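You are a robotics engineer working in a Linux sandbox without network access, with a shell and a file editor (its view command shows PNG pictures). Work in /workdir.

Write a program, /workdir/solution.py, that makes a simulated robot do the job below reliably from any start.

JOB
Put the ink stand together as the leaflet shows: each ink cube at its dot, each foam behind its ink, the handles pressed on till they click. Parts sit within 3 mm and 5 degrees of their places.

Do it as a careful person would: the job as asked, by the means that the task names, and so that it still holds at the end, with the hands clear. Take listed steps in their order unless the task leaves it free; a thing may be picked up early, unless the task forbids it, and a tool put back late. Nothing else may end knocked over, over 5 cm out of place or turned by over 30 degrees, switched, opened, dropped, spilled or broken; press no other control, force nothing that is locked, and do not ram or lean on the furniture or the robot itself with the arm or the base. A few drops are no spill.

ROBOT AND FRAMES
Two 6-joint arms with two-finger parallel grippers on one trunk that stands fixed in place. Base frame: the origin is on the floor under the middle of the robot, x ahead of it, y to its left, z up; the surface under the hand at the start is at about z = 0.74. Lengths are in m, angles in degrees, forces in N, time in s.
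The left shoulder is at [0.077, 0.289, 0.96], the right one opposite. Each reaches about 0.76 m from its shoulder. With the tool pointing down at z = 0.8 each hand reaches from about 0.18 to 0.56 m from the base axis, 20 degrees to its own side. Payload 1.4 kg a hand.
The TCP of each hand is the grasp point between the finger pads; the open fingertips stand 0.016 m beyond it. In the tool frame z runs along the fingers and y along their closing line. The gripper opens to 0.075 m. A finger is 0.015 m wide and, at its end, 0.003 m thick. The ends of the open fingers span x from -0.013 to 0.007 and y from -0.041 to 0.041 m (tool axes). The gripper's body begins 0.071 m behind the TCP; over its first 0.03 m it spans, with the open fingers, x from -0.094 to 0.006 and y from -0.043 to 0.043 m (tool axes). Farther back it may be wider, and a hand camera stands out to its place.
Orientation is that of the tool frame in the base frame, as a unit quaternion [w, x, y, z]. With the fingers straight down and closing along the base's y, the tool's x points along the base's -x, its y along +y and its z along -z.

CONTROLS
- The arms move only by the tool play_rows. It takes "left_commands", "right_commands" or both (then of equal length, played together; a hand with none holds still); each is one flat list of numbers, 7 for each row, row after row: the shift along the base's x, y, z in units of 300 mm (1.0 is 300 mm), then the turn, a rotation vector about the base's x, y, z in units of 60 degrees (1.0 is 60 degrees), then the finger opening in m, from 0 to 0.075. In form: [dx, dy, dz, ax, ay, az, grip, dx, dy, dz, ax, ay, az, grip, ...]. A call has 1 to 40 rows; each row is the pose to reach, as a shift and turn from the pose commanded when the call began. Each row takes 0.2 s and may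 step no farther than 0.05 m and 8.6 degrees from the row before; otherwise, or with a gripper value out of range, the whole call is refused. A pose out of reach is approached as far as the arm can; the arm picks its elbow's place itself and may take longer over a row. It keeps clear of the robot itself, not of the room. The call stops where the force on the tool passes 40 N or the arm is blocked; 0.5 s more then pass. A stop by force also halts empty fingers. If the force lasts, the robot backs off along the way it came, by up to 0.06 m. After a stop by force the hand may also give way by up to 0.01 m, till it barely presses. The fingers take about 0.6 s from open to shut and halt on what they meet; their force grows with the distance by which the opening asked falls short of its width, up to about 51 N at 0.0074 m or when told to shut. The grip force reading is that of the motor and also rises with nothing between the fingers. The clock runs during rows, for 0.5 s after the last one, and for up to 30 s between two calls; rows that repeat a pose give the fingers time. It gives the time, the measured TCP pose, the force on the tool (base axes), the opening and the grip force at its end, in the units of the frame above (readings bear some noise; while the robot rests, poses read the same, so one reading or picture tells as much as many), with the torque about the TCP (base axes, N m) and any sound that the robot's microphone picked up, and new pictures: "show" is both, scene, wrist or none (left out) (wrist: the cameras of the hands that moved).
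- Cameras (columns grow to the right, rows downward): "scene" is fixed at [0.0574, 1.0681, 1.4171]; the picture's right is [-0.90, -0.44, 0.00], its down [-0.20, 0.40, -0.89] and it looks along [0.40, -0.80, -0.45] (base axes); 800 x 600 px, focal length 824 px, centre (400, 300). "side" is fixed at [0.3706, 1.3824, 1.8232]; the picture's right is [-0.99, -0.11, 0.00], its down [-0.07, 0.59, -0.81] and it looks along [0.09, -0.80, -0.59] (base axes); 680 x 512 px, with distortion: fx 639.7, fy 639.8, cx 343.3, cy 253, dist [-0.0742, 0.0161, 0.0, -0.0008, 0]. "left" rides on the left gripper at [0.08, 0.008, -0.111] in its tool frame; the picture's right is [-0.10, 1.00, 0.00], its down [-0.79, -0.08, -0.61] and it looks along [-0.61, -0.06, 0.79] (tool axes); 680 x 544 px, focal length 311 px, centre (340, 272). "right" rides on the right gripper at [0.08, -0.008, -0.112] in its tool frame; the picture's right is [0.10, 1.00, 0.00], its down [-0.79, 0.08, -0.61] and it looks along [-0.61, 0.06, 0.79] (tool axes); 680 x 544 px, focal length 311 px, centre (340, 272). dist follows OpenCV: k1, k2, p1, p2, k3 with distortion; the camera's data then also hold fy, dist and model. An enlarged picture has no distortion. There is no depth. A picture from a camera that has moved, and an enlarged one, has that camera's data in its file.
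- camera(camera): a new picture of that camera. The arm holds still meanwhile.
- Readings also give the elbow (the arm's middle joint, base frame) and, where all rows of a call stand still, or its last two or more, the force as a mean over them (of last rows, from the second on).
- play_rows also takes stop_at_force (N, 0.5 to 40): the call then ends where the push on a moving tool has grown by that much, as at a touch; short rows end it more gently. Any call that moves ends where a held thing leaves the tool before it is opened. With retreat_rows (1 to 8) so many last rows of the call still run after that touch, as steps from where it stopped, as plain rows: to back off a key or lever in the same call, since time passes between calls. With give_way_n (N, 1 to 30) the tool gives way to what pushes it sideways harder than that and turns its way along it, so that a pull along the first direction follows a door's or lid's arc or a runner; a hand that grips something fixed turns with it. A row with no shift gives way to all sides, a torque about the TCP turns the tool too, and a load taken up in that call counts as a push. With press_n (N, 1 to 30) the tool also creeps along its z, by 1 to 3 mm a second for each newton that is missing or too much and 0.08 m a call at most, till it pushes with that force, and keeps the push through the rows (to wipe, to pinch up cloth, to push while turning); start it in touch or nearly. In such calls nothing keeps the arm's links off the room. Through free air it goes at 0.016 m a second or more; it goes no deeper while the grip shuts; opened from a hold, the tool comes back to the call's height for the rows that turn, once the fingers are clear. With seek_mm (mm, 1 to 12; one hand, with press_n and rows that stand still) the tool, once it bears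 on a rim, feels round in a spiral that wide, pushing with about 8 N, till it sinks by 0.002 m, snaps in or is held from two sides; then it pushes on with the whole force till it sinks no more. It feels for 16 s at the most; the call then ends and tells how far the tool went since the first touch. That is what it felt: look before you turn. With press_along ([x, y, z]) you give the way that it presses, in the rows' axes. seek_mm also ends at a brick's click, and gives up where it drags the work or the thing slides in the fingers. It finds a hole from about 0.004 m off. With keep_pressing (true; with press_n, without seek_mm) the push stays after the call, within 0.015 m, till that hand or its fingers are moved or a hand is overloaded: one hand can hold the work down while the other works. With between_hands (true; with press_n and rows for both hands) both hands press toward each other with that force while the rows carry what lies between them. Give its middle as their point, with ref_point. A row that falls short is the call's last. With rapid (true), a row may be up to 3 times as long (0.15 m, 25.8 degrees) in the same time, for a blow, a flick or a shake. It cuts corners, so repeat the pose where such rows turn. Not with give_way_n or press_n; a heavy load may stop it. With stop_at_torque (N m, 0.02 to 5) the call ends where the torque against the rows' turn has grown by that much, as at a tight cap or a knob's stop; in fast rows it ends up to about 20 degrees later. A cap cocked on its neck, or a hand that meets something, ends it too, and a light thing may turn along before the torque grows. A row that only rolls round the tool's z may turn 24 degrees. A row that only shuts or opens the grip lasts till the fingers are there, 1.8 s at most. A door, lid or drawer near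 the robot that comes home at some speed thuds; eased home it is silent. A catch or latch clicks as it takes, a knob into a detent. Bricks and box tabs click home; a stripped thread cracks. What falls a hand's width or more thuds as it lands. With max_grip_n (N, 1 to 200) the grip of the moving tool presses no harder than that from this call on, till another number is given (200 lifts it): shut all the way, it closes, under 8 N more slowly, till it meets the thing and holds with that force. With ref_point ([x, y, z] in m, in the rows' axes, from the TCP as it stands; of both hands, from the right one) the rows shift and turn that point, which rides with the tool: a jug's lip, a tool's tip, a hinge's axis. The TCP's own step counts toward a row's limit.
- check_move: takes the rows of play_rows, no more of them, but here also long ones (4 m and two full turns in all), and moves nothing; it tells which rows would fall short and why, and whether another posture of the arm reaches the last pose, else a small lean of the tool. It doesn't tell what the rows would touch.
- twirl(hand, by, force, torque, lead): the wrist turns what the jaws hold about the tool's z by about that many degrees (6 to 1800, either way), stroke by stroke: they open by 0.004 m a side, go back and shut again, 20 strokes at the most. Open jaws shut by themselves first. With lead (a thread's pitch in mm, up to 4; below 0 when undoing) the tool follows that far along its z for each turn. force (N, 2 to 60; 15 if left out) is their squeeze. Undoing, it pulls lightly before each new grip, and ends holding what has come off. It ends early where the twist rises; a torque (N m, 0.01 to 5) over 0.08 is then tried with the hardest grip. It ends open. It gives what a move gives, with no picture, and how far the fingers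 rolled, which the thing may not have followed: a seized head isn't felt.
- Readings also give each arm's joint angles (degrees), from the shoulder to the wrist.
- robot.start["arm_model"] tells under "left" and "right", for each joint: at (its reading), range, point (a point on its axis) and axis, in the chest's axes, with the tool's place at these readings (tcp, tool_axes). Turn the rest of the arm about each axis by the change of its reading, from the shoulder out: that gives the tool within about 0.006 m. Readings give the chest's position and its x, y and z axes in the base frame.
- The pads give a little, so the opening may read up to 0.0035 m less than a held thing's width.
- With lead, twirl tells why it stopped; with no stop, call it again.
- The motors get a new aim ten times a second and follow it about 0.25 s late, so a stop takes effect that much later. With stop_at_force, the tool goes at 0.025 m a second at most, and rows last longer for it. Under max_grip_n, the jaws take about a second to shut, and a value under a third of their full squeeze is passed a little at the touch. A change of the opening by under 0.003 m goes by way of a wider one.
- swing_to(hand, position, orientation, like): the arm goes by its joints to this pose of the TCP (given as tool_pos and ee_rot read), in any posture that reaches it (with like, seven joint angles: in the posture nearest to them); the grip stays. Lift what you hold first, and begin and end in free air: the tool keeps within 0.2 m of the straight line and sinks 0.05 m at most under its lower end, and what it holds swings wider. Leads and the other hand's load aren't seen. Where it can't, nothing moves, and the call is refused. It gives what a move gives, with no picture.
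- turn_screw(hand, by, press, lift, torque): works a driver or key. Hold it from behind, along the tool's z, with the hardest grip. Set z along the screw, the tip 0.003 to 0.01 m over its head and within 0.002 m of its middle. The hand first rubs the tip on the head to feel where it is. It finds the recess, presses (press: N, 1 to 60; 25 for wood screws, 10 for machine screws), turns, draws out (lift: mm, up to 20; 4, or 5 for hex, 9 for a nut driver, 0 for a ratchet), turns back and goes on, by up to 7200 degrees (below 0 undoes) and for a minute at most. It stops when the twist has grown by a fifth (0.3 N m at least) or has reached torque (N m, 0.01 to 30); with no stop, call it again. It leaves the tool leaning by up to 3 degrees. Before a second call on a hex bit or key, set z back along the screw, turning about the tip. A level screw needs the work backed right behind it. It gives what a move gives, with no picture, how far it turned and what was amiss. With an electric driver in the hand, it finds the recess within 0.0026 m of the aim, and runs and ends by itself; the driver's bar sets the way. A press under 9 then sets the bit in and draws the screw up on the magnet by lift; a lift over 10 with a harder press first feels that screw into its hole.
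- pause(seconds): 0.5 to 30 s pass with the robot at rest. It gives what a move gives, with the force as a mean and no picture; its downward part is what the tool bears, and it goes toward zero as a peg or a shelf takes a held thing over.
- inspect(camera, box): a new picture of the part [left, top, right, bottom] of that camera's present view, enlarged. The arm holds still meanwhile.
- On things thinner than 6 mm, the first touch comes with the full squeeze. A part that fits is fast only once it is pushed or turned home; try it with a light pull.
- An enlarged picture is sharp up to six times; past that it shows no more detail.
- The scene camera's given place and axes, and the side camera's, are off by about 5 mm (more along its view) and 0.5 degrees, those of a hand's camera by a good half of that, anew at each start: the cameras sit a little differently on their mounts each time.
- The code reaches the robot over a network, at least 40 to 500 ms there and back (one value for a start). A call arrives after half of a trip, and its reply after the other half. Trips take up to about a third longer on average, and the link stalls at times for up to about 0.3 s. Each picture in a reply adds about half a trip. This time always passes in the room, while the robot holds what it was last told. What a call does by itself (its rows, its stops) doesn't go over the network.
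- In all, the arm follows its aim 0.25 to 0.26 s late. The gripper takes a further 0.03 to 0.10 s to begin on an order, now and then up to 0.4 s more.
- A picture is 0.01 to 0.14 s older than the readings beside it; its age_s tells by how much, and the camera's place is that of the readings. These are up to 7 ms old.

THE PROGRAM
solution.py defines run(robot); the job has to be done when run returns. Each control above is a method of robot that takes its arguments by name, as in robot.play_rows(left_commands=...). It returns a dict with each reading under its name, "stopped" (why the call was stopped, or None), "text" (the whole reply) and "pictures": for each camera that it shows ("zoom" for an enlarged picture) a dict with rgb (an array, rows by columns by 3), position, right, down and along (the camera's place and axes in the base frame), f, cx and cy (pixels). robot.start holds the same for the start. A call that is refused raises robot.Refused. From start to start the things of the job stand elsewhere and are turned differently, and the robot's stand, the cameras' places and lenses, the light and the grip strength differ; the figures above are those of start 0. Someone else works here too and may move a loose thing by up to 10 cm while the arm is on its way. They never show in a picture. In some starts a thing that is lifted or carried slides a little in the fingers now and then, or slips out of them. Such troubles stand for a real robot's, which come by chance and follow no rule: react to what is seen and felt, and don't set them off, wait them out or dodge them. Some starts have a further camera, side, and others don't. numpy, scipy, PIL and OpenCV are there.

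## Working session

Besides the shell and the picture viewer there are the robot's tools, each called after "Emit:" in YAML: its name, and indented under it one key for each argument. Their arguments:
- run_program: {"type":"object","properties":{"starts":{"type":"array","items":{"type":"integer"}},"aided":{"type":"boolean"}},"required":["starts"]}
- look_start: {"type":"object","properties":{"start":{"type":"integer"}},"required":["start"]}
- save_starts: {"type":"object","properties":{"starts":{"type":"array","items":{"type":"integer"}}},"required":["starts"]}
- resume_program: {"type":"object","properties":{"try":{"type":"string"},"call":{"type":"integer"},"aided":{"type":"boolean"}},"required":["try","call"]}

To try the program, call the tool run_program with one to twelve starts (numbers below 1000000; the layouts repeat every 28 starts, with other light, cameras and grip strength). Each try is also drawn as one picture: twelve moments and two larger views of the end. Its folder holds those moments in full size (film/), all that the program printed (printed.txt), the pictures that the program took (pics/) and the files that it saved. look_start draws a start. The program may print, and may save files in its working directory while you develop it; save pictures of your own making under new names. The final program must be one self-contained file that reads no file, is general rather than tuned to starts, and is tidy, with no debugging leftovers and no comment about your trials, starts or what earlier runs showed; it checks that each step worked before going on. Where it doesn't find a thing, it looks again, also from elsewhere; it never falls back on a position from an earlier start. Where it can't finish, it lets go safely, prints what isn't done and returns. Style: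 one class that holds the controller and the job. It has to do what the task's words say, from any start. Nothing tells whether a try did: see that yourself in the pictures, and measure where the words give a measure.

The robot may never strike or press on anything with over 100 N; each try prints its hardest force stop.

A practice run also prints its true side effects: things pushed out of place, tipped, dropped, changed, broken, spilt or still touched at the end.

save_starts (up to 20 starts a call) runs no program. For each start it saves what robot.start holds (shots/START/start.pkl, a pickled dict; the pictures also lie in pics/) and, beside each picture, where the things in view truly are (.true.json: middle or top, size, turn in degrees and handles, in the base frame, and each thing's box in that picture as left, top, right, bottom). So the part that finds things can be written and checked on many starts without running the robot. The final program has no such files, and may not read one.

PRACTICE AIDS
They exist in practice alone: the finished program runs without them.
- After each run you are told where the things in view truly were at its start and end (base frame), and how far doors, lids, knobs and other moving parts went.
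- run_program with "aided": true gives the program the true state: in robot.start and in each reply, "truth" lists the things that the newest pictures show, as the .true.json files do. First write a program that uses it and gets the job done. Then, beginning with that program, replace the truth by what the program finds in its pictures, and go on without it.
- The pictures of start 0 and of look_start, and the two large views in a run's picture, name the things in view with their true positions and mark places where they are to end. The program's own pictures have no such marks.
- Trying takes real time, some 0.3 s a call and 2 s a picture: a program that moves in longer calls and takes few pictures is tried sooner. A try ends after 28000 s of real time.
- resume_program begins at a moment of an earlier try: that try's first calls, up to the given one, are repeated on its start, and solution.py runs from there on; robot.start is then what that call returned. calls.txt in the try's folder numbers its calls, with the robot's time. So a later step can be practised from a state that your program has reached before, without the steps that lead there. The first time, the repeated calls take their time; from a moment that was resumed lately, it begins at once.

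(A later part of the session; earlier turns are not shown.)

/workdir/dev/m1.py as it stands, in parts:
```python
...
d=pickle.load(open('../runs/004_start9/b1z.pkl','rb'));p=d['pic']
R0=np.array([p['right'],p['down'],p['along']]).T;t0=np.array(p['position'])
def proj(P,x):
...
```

View /workdir/pics/m.png

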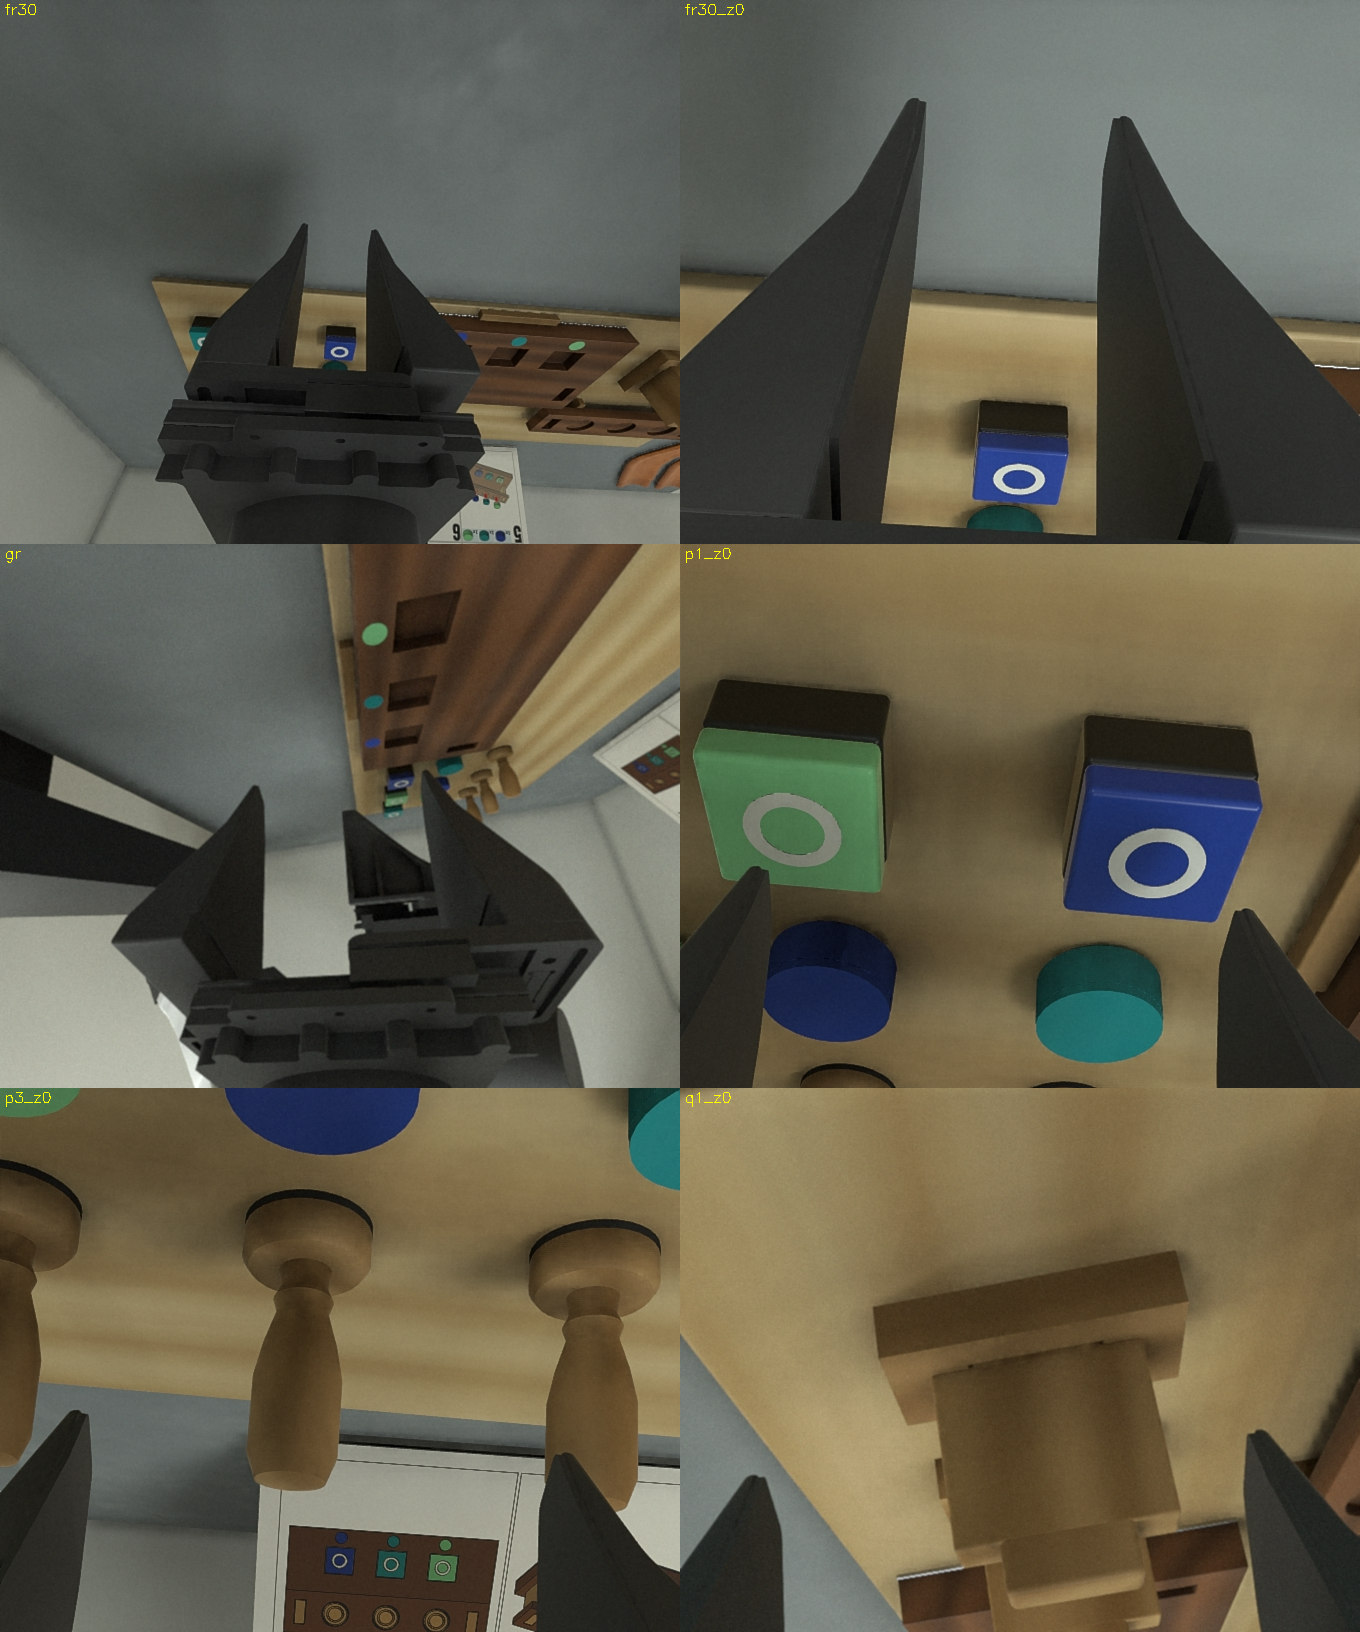

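```bash
cd /workdir/dev; cat > geo.py <<'E'
import itertools
from types import SimpleNamespace as Record

import cv2
import numpy as np
from scipy.optimize import least_squares
from scipy.spatial import ConvexHull
from scipy.spatial.transform import Rotation

MM = 0.001
X, Y, Z = np.eye(3)


# ---------------------------------------------------------------- poses (4 x 4)

def frame(position=(0, 0, 0), yaw=0.0, pitch=0.0, roll=0.0):
    pose = np.eye(4)
    pose[:3, :3] = Rotation.from_euler("ZYX", [yaw, pitch, roll], degrees=True).as_matrix()
    pose[:3, 3] = position
    return pose


def inv(pose):
    out = np.eye(4)
    out[:3, :3] = pose[:3, :3].T
    out[:3, 3] = -pose[:3, :3].T @ pose[:3, 3]
    return out


def apply(pose, points):
    return np.asarray(points) @ pose[:3, :3].T + pose[:3, 3]


def shifted(pose, shift):
    out = pose.copy()
    out[:3, 3] += shift
    return out


def step_pose(step):
    """Pose from a shift and a rotation vector."""
    pose = np.eye(4)
    pose[:3, :3] = Rotation.from_rotvec(step[3:]).as_matrix()
    pose[:3, 3] = step[:3]
    return pose


def pose_step(pose):
    return np.r_[pose[:3, 3], Rotation.from_matrix(pose[:3, :3]).as_rotvec()]


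def gap(start, end):
    """Shift and rotation vector from one pose to another, in the outer frame's axes."""
    turn = Rotation.from_matrix(end[:3, :3] @ start[:3, :3].T).as_rotvec()
    return np.r_[end[:3, 3] - start[:3, 3], turn]


def moved(pose, step):
    """The pose after a shift and a turn about its own origin, in the outer frame's axes."""
    out = shifted(pose, step[:3])
    out[:3, :3] = Rotation.from_rotvec(step[3:]).as_matrix() @ pose[:3, :3]
    return out


def yaw_of(pose):
    return np.degrees(np.arctan2(pose[1, 0], pose[0, 0]))


def tilt_of(pose):
    return np.degrees(np.arccos(np.clip(pose[2, 2], -1, 1)))


def unit(vectors):
    return vectors / (np.linalg.norm(vectors, axis=-1, keepdims=True) + 1e-12)


def spread(shift_mm, turn_deg):
    """Standard deviations of a pose, from millimetres and degrees."""
    return np.r_[np.broadcast_to(shift_mm, 3) * MM, np.radians(np.broadcast_to(turn_deg, 3))]


# ---------------------------------------------------------------- shapes (given in mm)
# A shape has edge samples, samples of its turned sides, and convex solids.
# Edge row: point, tangent, normals of both faces, rounding radius, length, tone.
# Side row: radius, height, radial and upward normal, length, tone.
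# Tone: +1 where the shape is darker than what is seen beside it, -1 lighter, 0 either.

def edge_rows(points, tangents, first, second, radius, length, tone):
    rows = np.zeros((len(points), 15))
    rows[:, 0:3], rows[:, 3:6] = np.asarray(points) * MM, tangents
    rows[:, 6:9], rows[:, 9:12] = first, second
    rows[:, 12:] = radius * MM, length * MM, tone
    return rows


def line(start, end, first, second, radius=0.0, tone=0, pitch=3.0):
    start, end = np.array(start, float), np.array(end, float)
    length = np.linalg.norm(end - start)
    count = max(2, round(length / pitch))
    part = (np.arange(count)[:, None] + 0.5) / count
    return edge_rows(start + part * (end - start), unit(end - start), first, second,
                     radius, length / count, tone)


def circle(centre, radius, first, second, tone=0, pitch=2.5):
    """A level circle; the faces' normals are given as (radial, upward)."""
    count = round(2 * np.pi * radius / pitch)
    angle = 2 * np.pi * np.arange(count) / count
    out = np.c_[np.cos(angle), np.sin(angle), np.zeros(count)]
    return edge_rows(np.array(centre) + radius * out, np.cross(Z, out), first[0] * out + first[1] * Z,
                     second[0] * out + second[1] * Z, 0, pitch / 2, tone)


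def solid(points):
    points = np.array(points, float) * MM
    planes = np.unique(ConvexHull(points).equations.round(9), axis=0)
    return Record(points=points, planes=planes)


def shape(edges=(), sides=(), solids=()):
    return Record(edges=np.vstack([np.zeros((0, 15)), *edges]),
                  sides=np.vstack([np.zeros((0, 6)), *sides]), solids=list(solids))


def joined(*shapes):
    return shape([s.edges for s in shapes], [s.sides for s in shapes],
                 [piece for s in shapes for piece in s.solids])


def block(centre, size, radius=0.0, tone=0, pitch=3.0):
    centre, half, axes = np.array(centre, float), np.array(size) / 2, np.eye(3)
    edges = []
    for along, (a, b) in enumerate([(1, 2), (0, 2), (0, 1)]):
        for sign_a, sign_b in itertools.product((-1, 1), repeat=2):
            first, second = sign_a * axes[a], sign_b * axes[b]
            middle = centre + (first + second) * (half - radius)
            reach = axes[along] * (half - radius - 0.5)
            edges.append(line(middle - reach, middle + reach, first, second, radius, tone, pitch))
    corners = centre + np.array(list(itertools.product((-1, 1), repeat=3))) * half
    return shape(edges, solids=[solid(corners)])


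def square_rim(centre, half_x, half_y):
    """The mouth of a rectangular hole in a level face."""
    edges = []
    for out, along, half, reach in ((X, Y, half_x, half_y), (Y, X, half_y, half_x)):
        for sign in (-1, 1):
            middle = np.array(centre) + sign * half * out
            edges.append(line(middle - (reach - 0.7) * along, middle + (reach - 0.7) * along,
                              Z, -sign * out, tone=-1, pitch=2.0))
    return shape(edges)


def turned(profile, pieces, sharp=(), tone=0):
    """A body of revolution from (radius, height) points; pieces are its convex runs."""
    profile = np.array(profile, float)
    run = np.diff(profile, axis=0)
    normals = np.vstack([(0, -1), unit(run)[:, ::-1] * (1, -1), (0, 1)])
    edges, sides = [], []
    for i, (radius, height) in enumerate(profile):
        below, above = normals[i], normals[i + 1]
        if below[0] * above[1] - below[1] * above[0] > 0:
            ring = circle((0, 0, height), radius, below, above, tone)
            ring[:, 12] = 0 if i in sharp else 0.01 * MM
            edges.append(ring)
    for start, way, normal in zip(profile, run, normals[1:]):
        length = np.linalg.norm(way)
        count = max(1, round(length / 2.0))
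        for part in (np.arange(count) + 0.5) / count:
            sides.append([*(start + part * way) * MM, *normal, length / count * MM, tone])
    angle = np.linspace(0, 2 * np.pi, 12, endpoint=False)
    solids = [solid([(r * np.cos(a), r * np.sin(a), h) for r, h in profile[first:last + 1] for a in angle])
              for first, last in pieces]
    return shape(edges, sides, solids)


def outline(form, eye):
    """Points, tangents, outward ways, lengths and tones of the lines that show from eye."""
    e = form.edges
    sight = unit(eye - e[:, :3])
    first, second = (np.sum(e[:, k:k + 3] * sight, 1) > 0.02 for k in (6, 9))
    bulge = e[:, 6:9] + e[:, 9:12]
    out = unit(np.cross(e[:, 3:6], sight))
    crease = first & second
    # Across a crease, "outward" is the way to the steeper of the two faces.
    steep = np.where(np.abs(e[:, 8:9]) < np.abs(e[:, 11:12]), e[:, 6:9], e[:, 9:12])
    out *= np.sign(np.sum(out * np.where(crease[:, None], steep, bulge), 1, keepdims=True) + 1e-9)
    keep = (first ^ second) | (crease & (e[:, 12] == 0))
    tone = np.where(crease & (e[:, 14] > 0), 0, e[:, 14])
    parts = [np.c_[e[:, :3] + e[:, 12:13] * out, e[:, 3:6], out, e[:, 13], tone][keep]]
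    radius, height, radial, upward, length, tone = form.sides.T
    cosine = (radial * radius - upward * (eye[2] - height)) / (radial * np.hypot(*eye[:2]) + 1e-12)
    for sign in (-1, 1):
        angle = np.arctan2(eye[1], eye[0]) + sign * np.arccos(np.clip(cosine, -1, 1))
        c, s = np.cos(angle), np.sin(angle)
        parts.append(np.c_[radius * c, radius * s, height, -upward * c, -upward * s, radial,
                           radial * c, radial * s, upward, length, tone][np.abs(cosine) < 0.9])
    return np.vstack(parts)


def hidden(points, eye, planes, margin):
    """Which points lie behind or in a convex solid grown by margin, as seen from eye."""
    at_eye = planes[:, :3] @ eye + planes[:, 3] - margin
    slope = (points - eye) @ planes[:, :3].T
    with np.errstate(divide="ignore", invalid="ignore"):
        cross = -at_eye / slope
    enter = np.where(slope < 0, cross, 0).max(1)
    leave = np.where(slope > 0, cross, 1).min(1)
    return np.maximum(enter, 0) < np.minimum(leave, 1)


# ---------------------------------------------------------------- pictures

def project(view, camera, points):
    local = apply(inv(camera), points)
    return local[..., :2] / np.maximum(local[..., 2:], 1e-3) * view.f + view.centre


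def ray_hit(view, camera, pixels, height):
    """Where the rays through these pixels meet a level plane."""
    pixels = np.atleast_2d(pixels)
    rays = np.c_[(pixels - view.centre) / view.f, np.ones(len(pixels))] @ camera[:3, :3].T
    return camera[:3, 3] + rays * ((height - camera[2, 3]) / np.minimum(rays[:, 2], -1e-3))[:, None]


def make_view(picture):
    camera = np.eye(4)
    axes = np.array([picture["right"], picture["down"], picture["along"]], float).T
    camera[:3, :3] = Rotation.from_matrix(axes).as_matrix()
    camera[:3, 3] = picture["position"]
    rgb = np.ascontiguousarray(picture["rgb"])
    return Record(rgb=rgb, smooth=cv2.GaussianBlur(rgb.astype(np.float32), (0, 0), 0.8), told=camera,
                  f=float(picture["f"]), centre=np.array([picture["cx"], picture["cy"]]) - 0.5)


def sample(image, pixels):
    """Bilinear values of an image at an array (n, m, 2) of pixels."""
    pixels = pixels.astype(np.float32)
    chunks = [cv2.remap(image, pixels[i:i + 30000, :, 0], pixels[i:i + 30000, :, 1], cv2.INTER_LINEAR,
                        borderMode=cv2.BORDER_REPLICATE) for i in range(0, len(pixels), 30000)]
    return np.concatenate(chunks)


def visible_lines(camera, bodies, others):
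    """The unhidden outline samples of bodies, in the outer frame, each with its body's index."""
    rows = []
    for index, body in enumerate(bodies):
        part = outline(body.shape, apply(inv(body.pose), camera[:3, 3]))
        turn = body.pose[:3, :3].T
        rows.append(np.c_[apply(body.pose, part[:, :3]), part[:, 3:6] @ turn, part[:, 6:9] @ turn,
                          part[:, 9:], np.full(len(part), index)])
    rows = np.vstack(rows)
    rows = rows[apply(inv(camera), rows[:, :3])[:, 2] > 0.03]
    lifted = rows[:, :3] + 0.7 * MM * unit(camera[:3, 3] - rows[:, :3])
    seen = np.ones(len(rows), bool)
    for index, body in enumerate([*bodies, *others]):
        back = inv(body.pose)
        points, eye = apply(back, lifted), apply(back, camera[:3, 3])
        own = rows[:, 11] == index
        for piece in body.shape.solids:
            if own.any():
                seen[own] &= ~hidden(points[own], eye, piece.planes, -0.9 * MM)
            test = seen & ~own
            seen[test] &= ~hidden(points[test], eye, piece.planes, body.blind)
    return rows[seen]


def image_lines(view, camera, rows, border=4):
    """The samples that fall in a view, with their pixels and image directions."""
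    pixel = project(view, camera, rows[:, :3])
    along = project(view, camera, rows[:, :3] + rows[:, 3:6] * rows[:, 9:10]) - pixel
    length = np.linalg.norm(along, axis=1)
    normal = unit(along)[:, ::-1] * (1, -1)
    outward = project(view, camera, rows[:, :3] + 0.1 * MM * rows[:, 6:9]) - pixel
    normal *= np.sign(np.sum(normal * outward, 1, keepdims=True) + 1e-12)
    size = np.array(view.rgb.shape[1::-1])
    keep = np.all((pixel > border) & (pixel < size - 1 - border), 1) & (length > 0.3)
    return rows[keep], pixel[keep], normal[keep], length[keep]


def edge_offsets(view, pixel, normal, length, tone, reach):
    """The three strongest edges within reach pixels along each normal: offsets and strengths."""
    steps = np.arange(-reach - 2, reach + 3)
    across = pixel[:, None] + steps[None, :, None] * normal[:, None]
    along = (normal[:, ::-1] * (1, -1) * np.clip(length / 3, 0.5, 4)[:, None])[:, None]
    profile = sum(sample(view.smooth, across + k * along) for k in (-1, -0.5, 0, 0.5, 1)) / 5
    slope = (profile[:, 2:] - profile[:, :-2]) / 2
    power = np.linalg.norm(slope, axis=2)
    left, middle, right = power[:, :-2], power[:, 1:-1], power[:, 2:]
    strength = middle / (profile[:, 2:-2].mean(2) + 25)
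    strength *= np.where(tone[:, None] * slope[:, 1:-1].sum(2) < 0, 0.25, 1)
    strength *= (middle > left) & (middle >= right)
    offset = steps[2:-2] + 0.5 * (left - right) / np.minimum(left - 2 * middle + right, -1e-6)
    best = np.argsort(-strength, axis=1)[:, :3]
    return np.take_along_axis(offset, best, 1), np.take_along_axis(strength, best, 1)
E
cat > kit.py <<'E'
from geo import *
G=dict(px=-32.,pp=60.,ph=16.8,sx=35.,sy=102.,sa=15.5,sb=6.5,dx=-60.,dr=8.,
 wr=19.,wp=60.,by=102.,ba=15.5,bb=6.5,cr=1.5,cz=12.,ro=9.,ri=6.,ur=1.,uh=45.,ut=12.,ub=12.,uw=30.,fr=16.,fh=15.,
 hx=70.,hy=32.,hz=14.,bor=1.5, h0=15.,h1=2.,h2=10.,h3=12.,h4=13.,h5=5.5,h6=17.,h7=7.,h8=21.,h9=6.,h10=25.,h11=10.,h12=44.,h13=9.,h14=59.,h15=7.,ldz=10.)
def shapes(g):
    g=Record(**g)
    S={}
    S['base']=joined(block((0,0,-11),(140,240,22),tone=1,pitch=5),
      *[square_rim((g.px,k*g.pp,0),g.ph,g.ph) for k in(-1,0,1)],
      *[square_rim((g.sx,k*g.sy,0),g.sa,g.sb) for k in(-1,1)],
      shape([circle((g.dx,k*g.pp,0.1),g.dr,(0,1),(0,1),pitch=2) for k in(-1,0,1)]))
    S['board']=block((0,0,-4.5),(310,720,9),radius=g.bor,pitch=12)
    S['bar']=joined(block((0,0,6),(54,240,12),tone=1,pitch=4),*[square_rim((0,k*g.by,12),g.ba,g.bb) for k in(-1,1)],
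      shape([circle((0,k*g.wp,12),g.wr,(0,1),(-1,0),tone=-1) for k in(-1,0,1)]))
    S['cube']=joined(block((0,0,g.cz/2),(32,32,g.cz),g.cr),block((0,0,22-g.ldz/2),(32,32,g.ldz),g.cr),shape([circle((0,0,22.1),r,(0,1),(0,1),pitch=2) for r in(g.ro,g.ri)]))
    S['foam']=turned([(g.fr,0),(g.fr,g.fh)],[(0,1)],sharp=(0,1))
    S['upright']=joined(block((0,0,g.ub+g.uh/2),(50,12,g.uh),g.ur),block((0,0,34.5),(g.uw,12,69),g.ur))
    S['holder']=block((0,0,g.hz/2),(g.hx,g.hy,g.hz))
    S['handle']=turned([(g.h0,0),(g.h0,g.h2),(g.h4,g.h3),(g.h5,g.h3+.01),(g.h5,g.h6),(g.h7,g.h8),(g.h9,g.h10),(g.h11,g.h12),(g.h13,g.h14),(g.h15,63)],[(0,2),(3,4),(6,9)])
    return S
def body(name,S,pos,yaw=0,blind=0.5*MM): return Record(name=name,shape=S[name],pose=frame(pos,yaw),blind=blind)
def world(S,y0=0.045,foam=(0.533,-0.252)):
    B=[body('base',S,(0.492,y0,0.771)),body('board',S,(0.565,y0,0.749),blind=-2*MM),body('bar',S,(0.605,y0+0.232,0.759))]
    B+=[body('upright',S,(0.49,y0+y,0.751)) for y in(0.2,0.28)]+[body('holder',S,(0.49,y0+y,0.749)) for y in(0.2,0.28)]
    for y in(-0.175,-0.243,-0.311):
        B+=[body('cube',S,(0.47,y0+y,0.749)),body('foam',S,(0.535,y0+y,0.749)),body('handle',S,(0.6,y0+y,0.749))]
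    B[-2].pose[:2,3]=foam
    return B
def draw(view,camera,bodies,others=(),scale=1):
    im=cv2.resize(view.rgb,None,fx=scale,fy=scale,interpolation=cv2.INTER_CUBIC)[...,::-1].copy()
    rows,px,n,l=image_lines(view,camera,visible_lines(camera,bodies,others))
    for p,r in zip(px,rows):
        cv2.circle(im,tuple(np.round(((p+.5)*scale-.5)*16).astype(int)),14,[(0,255,255),(0,0,255),(0,255,0)][int(r[10])],-1,cv2.LINE_AA,4)
    return im
E
cat > t1.py <<'E'
from kit import *
import pickle,sys
S=shapes(G);B=world(S)
ims=[]
for n in ['p0','p1','p2','q0','q2','q4']:
    d=pickle.load(open(f'../runs/005_start15/{n}.pkl','rb'));v=make_view(d['pic'])
    ims.append(draw(v,v.told,B))
cv2.imwrite('../pics/m.png',np.vstack([np.hstack(ims[i:i+2]) for i in(0,2,4)]))
E
python3 t1.py
```

```text
(no output)
```

View /workdir/pics/m.png

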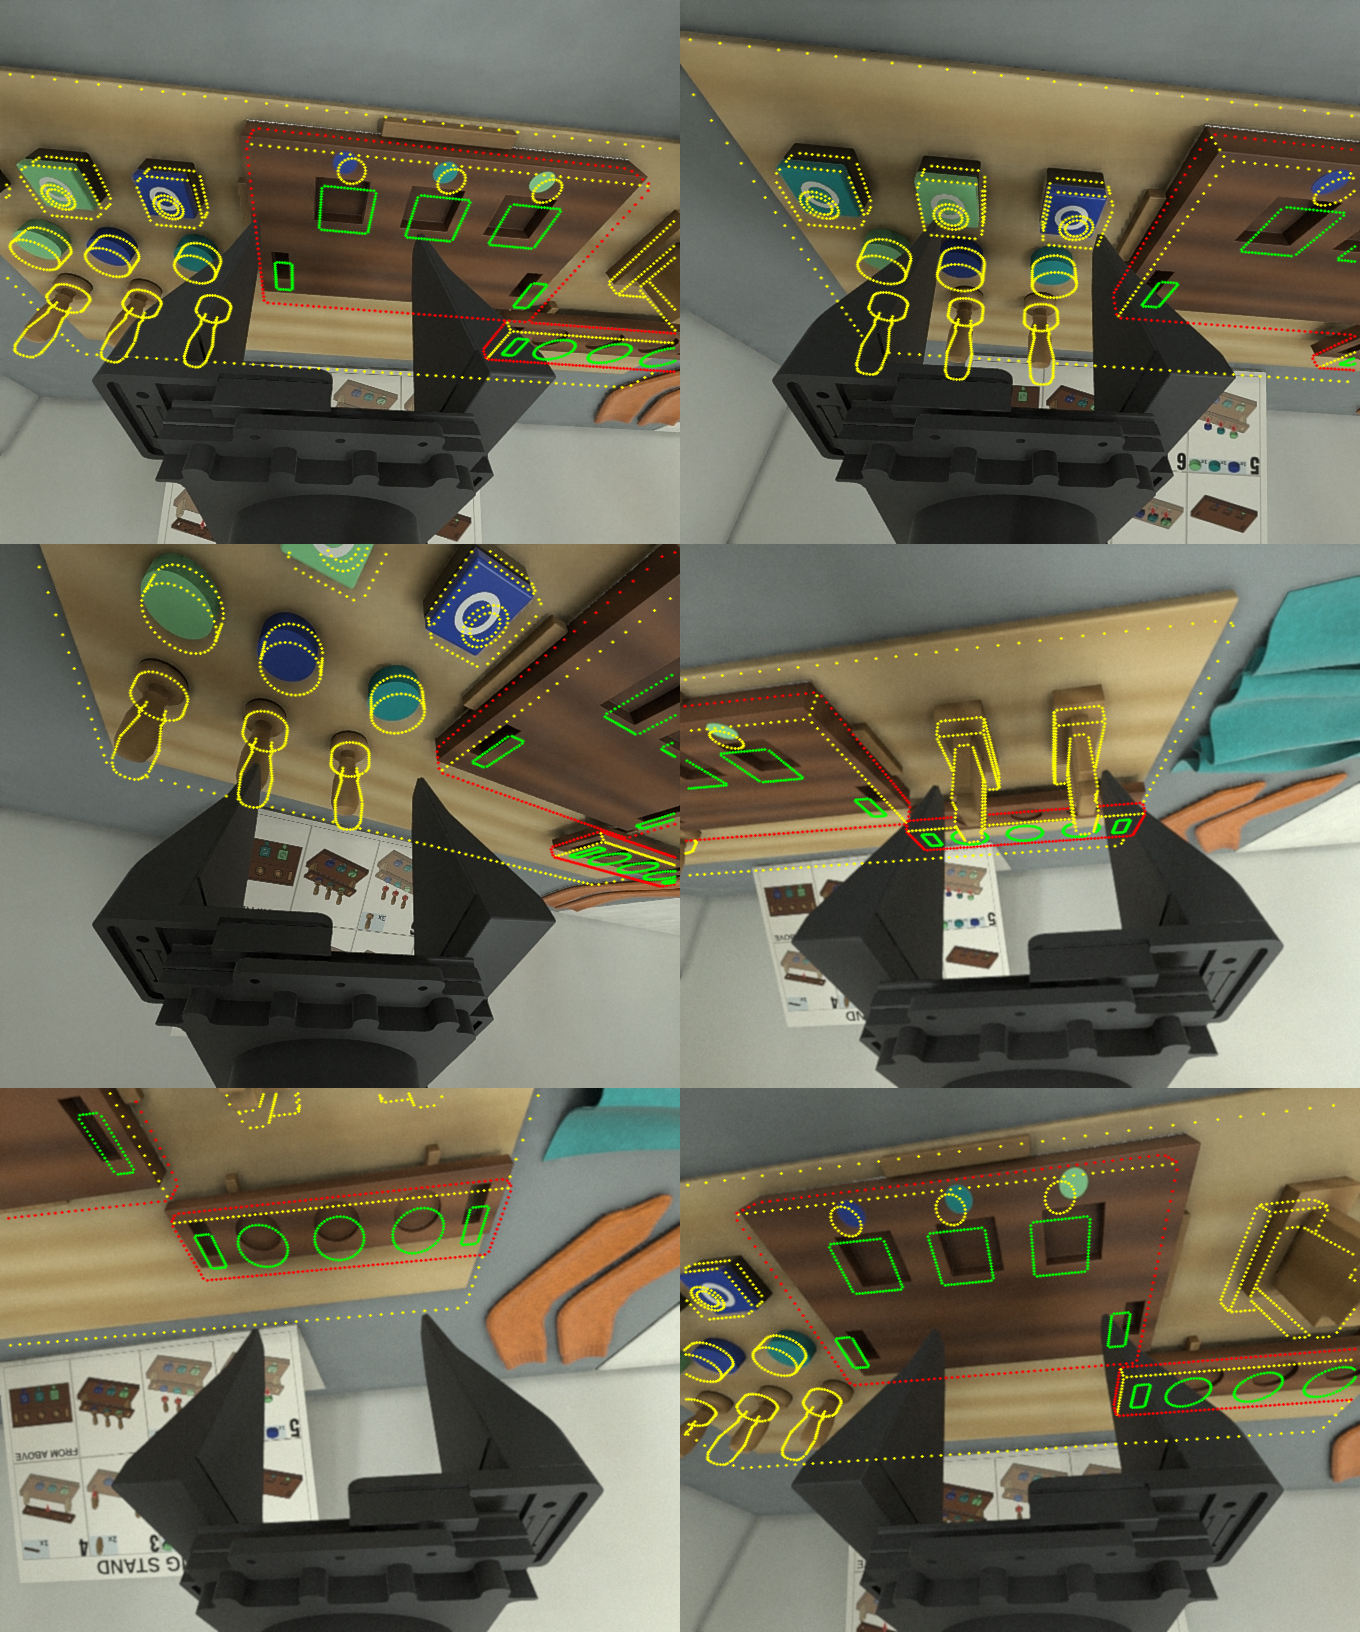

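```bash
cd /workdir/dev; cat > t2.py <<'E'
from kit import *
import pickle
ims=[]
for n in ['fr75','fr30']:
    d=pickle.load(open(f'../runs/005_start15/{n}.pkl','rb'));print(d['r']['right_opening'])
    im=d['pic']['rgb'][200:500,70:570,::-1]
    im=(255*(im/255.)**0.55).astype(np.uint8)
    im=cv2.resize(im,None,fx=2.5,fy=2.5,interpolation=cv2.INTER_CUBIC)
    for x in range(100,570,50): cv2.putText(im,str(x),(int((x-70)*2.5),12),0,0.4,(0,0,255));cv2.line(im,(int((x-70)*2.5),0),(int((x-70)*2.5),750),(0,0,255),1)
    for y in range(250,500,50): cv2.putText(im,str(y),(0,int((y-200)*2.5)),0,0.4,(0,0,255));cv2.line(im,(0,int((y-200)*2.5)),(1250,int((y-200)*2.5)),(0,0,255),1)
    ims.append(im)
cv2.imwrite('../pics/m.png',np.vstack(ims))
E
python3 t2.py
```

```text
0.075
0.03
```

View /workdir/pics/m.png

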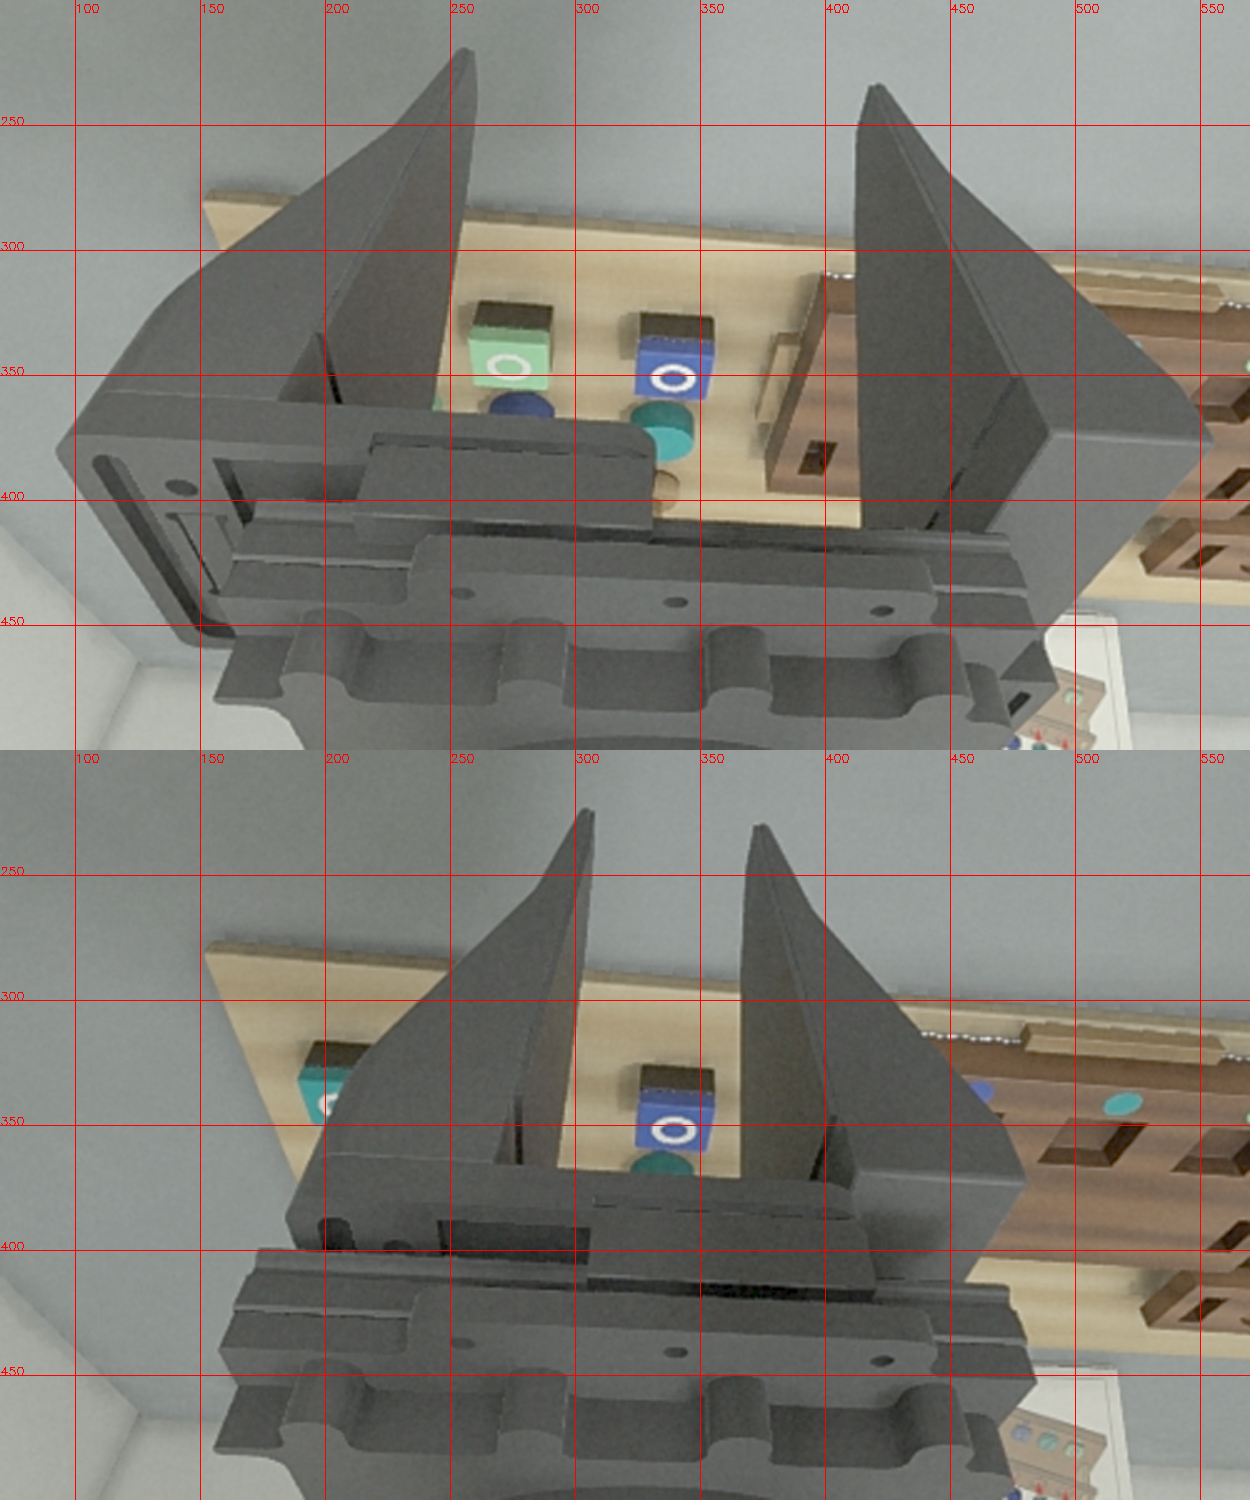

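```bash
cd /workdir/dev; cat > t3.py <<'E'
from kit import *
import pickle
def tool(r,h):
    q=r[h+'_ee_rot'];T=np.eye(4);T[:3,:3]=Rotation.from_quat([*q[1:],q[0]]).as_matrix();T[:3,3]=r[h+'_tool_pos'];return T
d=pickle.load(open(f'../runs/005_start15/fr75.pkl','rb'));v=make_view(d['pic']);M=inv(tool(d['r'],'right'))@v.told
print(M.round(4))
def tri(a,b,s):
    f=lambda P:np.r_[project(v,M,P+[0,s*.0375,0])-a,project(v,M,P+[0,s*.015,0])-b]
    r=least_squares(f,np.zeros(3));return (r.x*1000).round(1),np.abs(r.fun).max().round(1)
for n,a,b,s in [('Ltip',(256,219.2),(304.8,223.2),-1),('Rtip',(420.8,234),(374.8,229.6),1),('Lknee',(228,250),(284.8,256),-1),('Rknee',(448,267),(394.8,264),1),('Rbi',(490,372),(414,368),1),('Rbo',(555,376),(480,372.8),1),('Lbo',(92.8,380),(184.4,386.4),-1),('Lb',(134,325),(210.8,328),-1),('rack',(330,371),(409,373),-1),('Lback',(148,457),(0,0),-1)][:-1]:
    print(n,*tri(np.array(a)-.5,np.array(b)-.5,s))
for px,y in [((260,224),-.0375),((261,240),-.0375),((256,285),-.0375),((244,362),-.0375),((412,250),.0375),((412,300),.0375),((414,410),.0375),((448,411),.0375),((476,351),.0375),((198,334),-.0375)]:
    ray=M[:3,:3]@np.r_[(np.array(px)-.5-v.centre)/v.f,1];print(px,((M[:3,3]+ray*(y-M[1,3])/ray[1])*1000).round(1))
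E
python3 t3.py
```

```text
[[ 9.890e-02 -7.877e-01 -6.081e-01  7.940e-02]
 [ 9.951e-01  7.810e-02  6.070e-02 -7.900e-03]
 [-4.000e-04 -6.111e-01  7.916e-01 -1.105e-01]
 [ 0.000e+00  0.000e+00  0.000e+00  1.000e+00]]
Ltip [ 7.3 -2.2 18.3] 0.1
Rtip [ 6.3  1.1 19.8] 0.2
Lknee [ 6.4 -7.9 -7.3] 0.7
Rknee [ 6.3  7.1 -6.6] 0.7
Rbi [  5.8   5.7 -56.7] 0.3
Rbo [  6.6  24.6 -57.5] 0.7
Lbo [  4.  -25.5 -65.2] 0.7
Lb [  4.3 -24.9 -46.2] 1.0
rack [  4.5  34.2 -58.2] 1.3
(260, 224) [  6.3 -37.5  16. ]
(261, 240) [ -2.3 -37.5  15.9]
(256, 285) [-17.1 -37.5   0.2]
(244, 362) [-35.1 -37.5 -29.2]
(412, 250) [-4.9 37.5 22.4]
(412, 300) [-20.7  37.5   1.8]
(414, 410) [-48.5  37.5 -39.2]
(448, 411) [-16.   37.5 -57. ]
(476, 351) [ 11.9  37.5 -54.4]
(198, 334) [ 16.  -37.5 -58.1]
```

```bash
cd /workdir/dev; cat > fit.py <<'E'
from geo import *


def edge_maps(view, blur):
    """For eight directions, how near each pixel lies to an edge that runs that way (0 to 1)."""
    smooth = cv2.GaussianBlur(view.smooth, (0, 0), 0.8)
    level = smooth.mean(2) + 25
    gx, gy = (cv2.Sobel(smooth, cv2.CV_32F, *order) / 8 for order in ((1, 0), (0, 1)))
    xx, xy, yy = (gx * gx).sum(2), (gx * gy).sum(2), (gy * gy).sum(2)
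    maps = []
    for angle in np.arange(8) * np.pi / 8:
        c, s = float(np.cos(angle)), float(np.sin(angle))
        across = np.sqrt(np.maximum(c * c * xx + 2 * c * s * xy + s * s * yy, 0))
        along = np.sqrt(np.maximum(s * s * xx - 2 * c * s * xy + c * c * yy, 0))
        power = np.maximum(across - 1.2 * along, 0) / level
        power = power ** 2 / (power ** 2 + 0.04 ** 2)
        if blur > 1:
            power = cv2.dilate(power, np.ones((2 * (blur // 2) + 1,) * 2))
        maps.append(cv2.GaussianBlur(power, (0, 0), 0.3 + blur / 2))
    return np.pad(np.array(maps), ((0, 0), (1, 1), (1, 1)))


def edge_score(maps, pixel, normal):
    """Mean edge evidence of sets of samples; the last but one axis runs over a set."""
    way = np.round(np.arctan2(normal[..., 1], normal[..., 0]) * 8 / np.pi).astype(int) % 8
    column = np.clip(np.round(pixel[..., 0]).astype(int) + 1, 0, maps.shape[2] - 1)
    row = np.clip(np.round(pixel[..., 1]).astype(int) + 1, 0, maps.shape[1] - 1)
    return maps[way, row, column].mean(-1)


def rough_turns(view, camera, rows, reach, count):
    """The best few turns of the camera about itself that lay the outline on the picture's edges."""
    rows, pixel, normal, _ = image_lines(view, camera, rows)
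    if len(rows) < 20:
        return []
    pick = slice(None, None, max(1, len(rows) // 400))
    points, normal = rows[pick, :3], normal[pick]
    maps = edge_maps(view, 3)
    swing = np.arange(-reach, reach + 1, 3.0) / view.f
    turns = np.array(list(itertools.product(swing, swing, np.radians([-3, -1.5, 0, 1.5, 3]))))
    local = (apply(inv(camera), points) @ Rotation.from_rotvec(turns).as_matrix()).astype(np.float32)
    score = edge_score(maps, local[..., :2] / local[..., 2:] * view.f + view.centre, normal)
    found = []
    for _ in range(count):
        best = turns[np.argmax(score)]
        found.append(camera @ step_pose(np.r_[0, 0, 0, best]))
        score[np.linalg.norm(turns[:, :2] - best[:2], axis=1) < 7 / view.f] = 0
    return found


def fit(views, camera, bodies, others, loose, reaches):
    """Lay the outlines of bodies on the edges in pictures that were taken from one place.

    loose lists what may move: records with body (an index; None for the camera), axes (the frame
    of its motion), spread (of that motion) and step (the motion to begin with, and the result).
    Bodies that ride go with the camera. Returns the camera, the poses and the support by body.
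    """
    for item in loose:
        item.step = item.step.copy()
    prior = np.concatenate([item.spread for item in loose]) ** -2.0
    riding = np.array([body.rides for body in bodies])

    def placed():
        motion = {item.body: item.axes @ step_pose(item.step) @ inv(item.axes) for item in loose}
        carry = motion.get(None, np.eye(4))
        things = [Record(**{**vars(body), "pose": (carry if body.rides else np.eye(4))
                            @ motion.get(i, np.eye(4)) @ body.pose})
                  for i, body in enumerate([*bodies, *others])]
        return carry, things[:len(bodies)], things[len(bodies):]

    for reach in reaches:
        carry, now, blockers = placed()
        eye = carry @ camera
        lines = visible_lines(eye, now, blockers)
        slopes, offsets, strengths, scales, owners = [], [], [], [], []
        for view in views:
            rows, pixel, normal, length = image_lines(view, eye, lines)
            if not len(rows):
                continue
            zoom = np.sqrt(view.f / 311)
            offset, strength = edge_offsets(view, pixel, normal, length, rows[:, 10], round(reach * zoom))
            local = apply(inv(eye), rows[:, :3])
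            pull = np.c_[normal, -np.sum(normal * local[:, :2], 1) / local[:, 2]] * view.f / local[:, 2:]
            pull = pull @ eye[:3, :3].T
            owner, columns = rows[:, 11].astype(int), []
            for item in loose:
                if item.body is None:
                    axes, share = carry @ item.axes, -1.0 * ~riding[owner]
                else:
                    axes = (carry if riding[item.body] else np.eye(4)) @ shifted(
                        item.axes, item.axes[:3, :3] @ item.step[:3])
                    share = 1.0 * (owner == item.body)
                lever = np.cross(rows[:, :3] - axes[:3, 3], pull)
                columns.append(np.c_[pull @ axes[:3, :3], lever @ axes[:3, :3]] * share[:, None])
            slopes.append(np.hstack(columns) / zoom)
            offsets.append(offset / zoom)
            strengths.append(strength)
            scales.append(np.clip(length / 6, 0.2, 1))
            owners.append(owner)
        if not slopes:
            return Record(camera=eye, poses=[b.pose for b in now], seen=np.zeros(len(bodies)),
                          support=np.zeros(len(bodies)), covariance=np.diag(1 / prior))
        slope, offset, strength, scale, owner = (
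            np.concatenate(part) for part in (slopes, offsets, strengths, scales, owners))
        trust = strength ** 2 / (strength ** 2 + 0.04 ** 2) * (strength > 0.012)
        state = np.concatenate([item.step for item in loose])
        change = np.zeros(len(state))
        for width in np.array([0.6, 0.45, 0.33, 0.25, 0.25]) * reach:
            miss = offset - (slope @ change)[:, None]
            merit = trust * np.sqrt(strength) / (1 + (miss / width) ** 2)
            chosen = (np.arange(len(miss)), merit.argmax(1))
            weight = scale * trust[chosen] / (1 + (miss[chosen] / width) ** 2) ** 2 / max(0.7, width) ** 2
            normal_matrix = slope.T @ (slope * weight[:, None]) + np.diag(prior)
            change = np.linalg.solve(normal_matrix, slope.T @ (weight * offset[chosen]) - prior * state)
        for k, item in enumerate(loose):
            item.step += change[6 * k:6 * k + 6]
    miss = offset - (slope @ change)[:, None]
    agrees = np.max(trust * (np.abs(miss) < 0.8), 1) > 0.2
    seen = np.bincount(owner, minlength=len(bodies))
    carry, now, _ = placed()
    return Record(camera=carry @ camera, poses=[body.pose for body in now], seen=seen,
                  support=np.bincount(owner, agrees, len(bodies)) / np.maximum(seen, 1),
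                  covariance=np.linalg.inv(normal_matrix))


def may_move(body, axes, deviation, step=None):
    return Record(body=body, axes=axes, spread=deviation, step=np.zeros(6) if step is None else step)
E
cat >> kit.py <<'E'
from fit import *
def body(name,S,pos,yaw=0,blind=0.5*MM): return Record(name=name,shape=S[name],pose=frame(pos,yaw),blind=blind,rides=False)
def finger_solids(sign):
    tip=[(x,sign*y,16.5) for x in(-4,6.5) for y in(0,3)]
    knee=[(x,sign*y,-7) for x in(-24,6.5) for y in(0,7.5)]
    root=[(x,sign*y,z) for x,z in((-60,-48),(6.5,-48),(6.5,-71),(-94,-71)) for y in(0,25.5)]
    return [solid(tip+knee),solid(knee+root)]
FING={s:shape(solids=finger_solids(s)) for s in(-1,1)}
PALM=shape(solids=block((-44,0,-128),(104,100,144)).solids)
def gripper(tool,opening):
    return [Record(shape=FING[s],pose=tool@frame((0,s*opening/2,0)),blind=2.5*MM,rides=True) for s in(-1,1)]+[Record(shape=PALM,pose=tool,blind=2*MM,rides=True)]
def tool_of(r,h):
    q=r[h+'_ee_rot'];T=np.eye(4);T[:3,:3]=Rotation.from_quat([*q[1:],q[0]]).as_matrix();T[:3,3]=r[h+'_tool_pos'];return T
def align(views,tool,B,opening,reach=36):
    v=views[0];cam=v.told;O=gripper(tool,opening)
    best=None
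    for c in rough_turns(v,cam,visible_lines(cam,B,O),reach,3):
        L=[may_move(None,tool,spread(10,4),pose_step(inv(tool)@c@inv(cam)@tool))]
        f=fit([v],cam,B,O,L,[8,5,3,2]);sc=(f.support*f.seen).sum()/f.seen.sum()
        if best is None or sc>best[0]: best=(sc,f,L)
    sc,f,L=best
    f=fit(views,cam,B,O,L,[2,2]);return f,L[0].step,sc
E
cat > t4.py <<'E'
from kit import *
import pickle,sys,glob,time
S=shapes(G);B=world(S)
ims=[];out={}
for n in ['p0','p1','p2','p3','q0','q1','q2','q3','q4','q5','gr']:
    ds=[pickle.load(open(f,'rb')) for f in sorted(glob.glob(f'../runs/005_start15/{n}*.pkl'))];vs=[make_view(d['pic']) for d in ds]
    h=ds[0]['cam'];tool=tool_of(ds[0]['r'],h);t=time.time()
    f,st,sc=align(vs,tool,B,0.075)
    true=f.camera@inv(vs[0].told)@tool;g=gap(tool,true)
    print(n,round(sc,2),(g[:3]*1000).round(1),np.degrees(g[3:]).round(2),ds[0]['r'][h+'_joint angles'],round(time.time()-t,1))
    ims.append(draw(vs[0],f.camera,B,gripper(true,0.075)));out[n]=(f.camera,true)
pickle.dump(out,open('cams15.pkl','wb'))
ims=[ims[i] for i in (0,3,4,5,7,9)]
cv2.imwrite('../pics/m.png',np.vstack([np.hstack(ims[i:i+2]) for i in(0,2,4)]))
E
python3 t4.py
```

```text
p0 0.73 [-0.6  4.6  4. ] [-0.25 -2.85 -0.45] [35.1, 52.3, 0.0, 59.3, 61.9, 94.5, 34.6] 0.5
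p1 0.78 [-0.9  3.3  6.4] [-0.65 -2.52 -0.66] [19.2, 37.6, 0.0, 93.8, 34.7, 95.0, 18.8] 0.4
p2 0.72 [-2.7  4.2  8.1] [-0.65 -2.18 -0.72] [15.4, 39.6, 0.0, 84.0, 31.4, 88.0, -4.1] 0.4
p3 0.68 [-4.5  4.8 10. ] [-0.3  -2.13 -0.84] [14.2, 32.9, 0.0, 104.4, 3.7, 98.8, 11.0] 0.5
q0 0.72 [ 2.3 -0.8  5.9] [ 0.91 -4.01 -1.05] [2.5, 14.8, 0.0, 121.8, 18.5, 90.9, 2.2] 0.4
q1 0.42 [ 1.4  3.1 -5.8] [ 1.09 -3.76 -1.11] [-19.4, 48.5, 0.0, 71.2, 73.0, 57.5, -113.0] 0.5
q2 0.66 [ 2.2 -0.1  3.2] [ 0.73 -3.79 -1.22] [2.6, 51.1, 0.0, 48.3, 62.3, 90.7, 2.5] 0.5
q3 0.63 [ 1.  -1.3  2.8] [ 0.71 -3.78 -1.39] [2.4, 58.2, 0.0, 44.7, 59.4, 90.7, 2.5] 0.4
q4 0.67 [ 1.7 -6.5 -1.3] [-0.86 -3.71 -1.53] [26.8, 54.5, 0.0, 53.7, 67.2, 92.4, 26.4] 0.5
q5 0.7 [ 2.1 -5.5  1.7] [-0.25 -3.72 -1.43] [19.2, 51.0, 0.0, 67.6, 47.5, 94.6, 18.8] 0.4
gr 0.7 [ 1.1 -7.1  4. ] [-0.34 -5.04 -0.89] [19.3, 20.4, 0.0, 107.6, 39.0, 57.4, -66.7] 0.4
```

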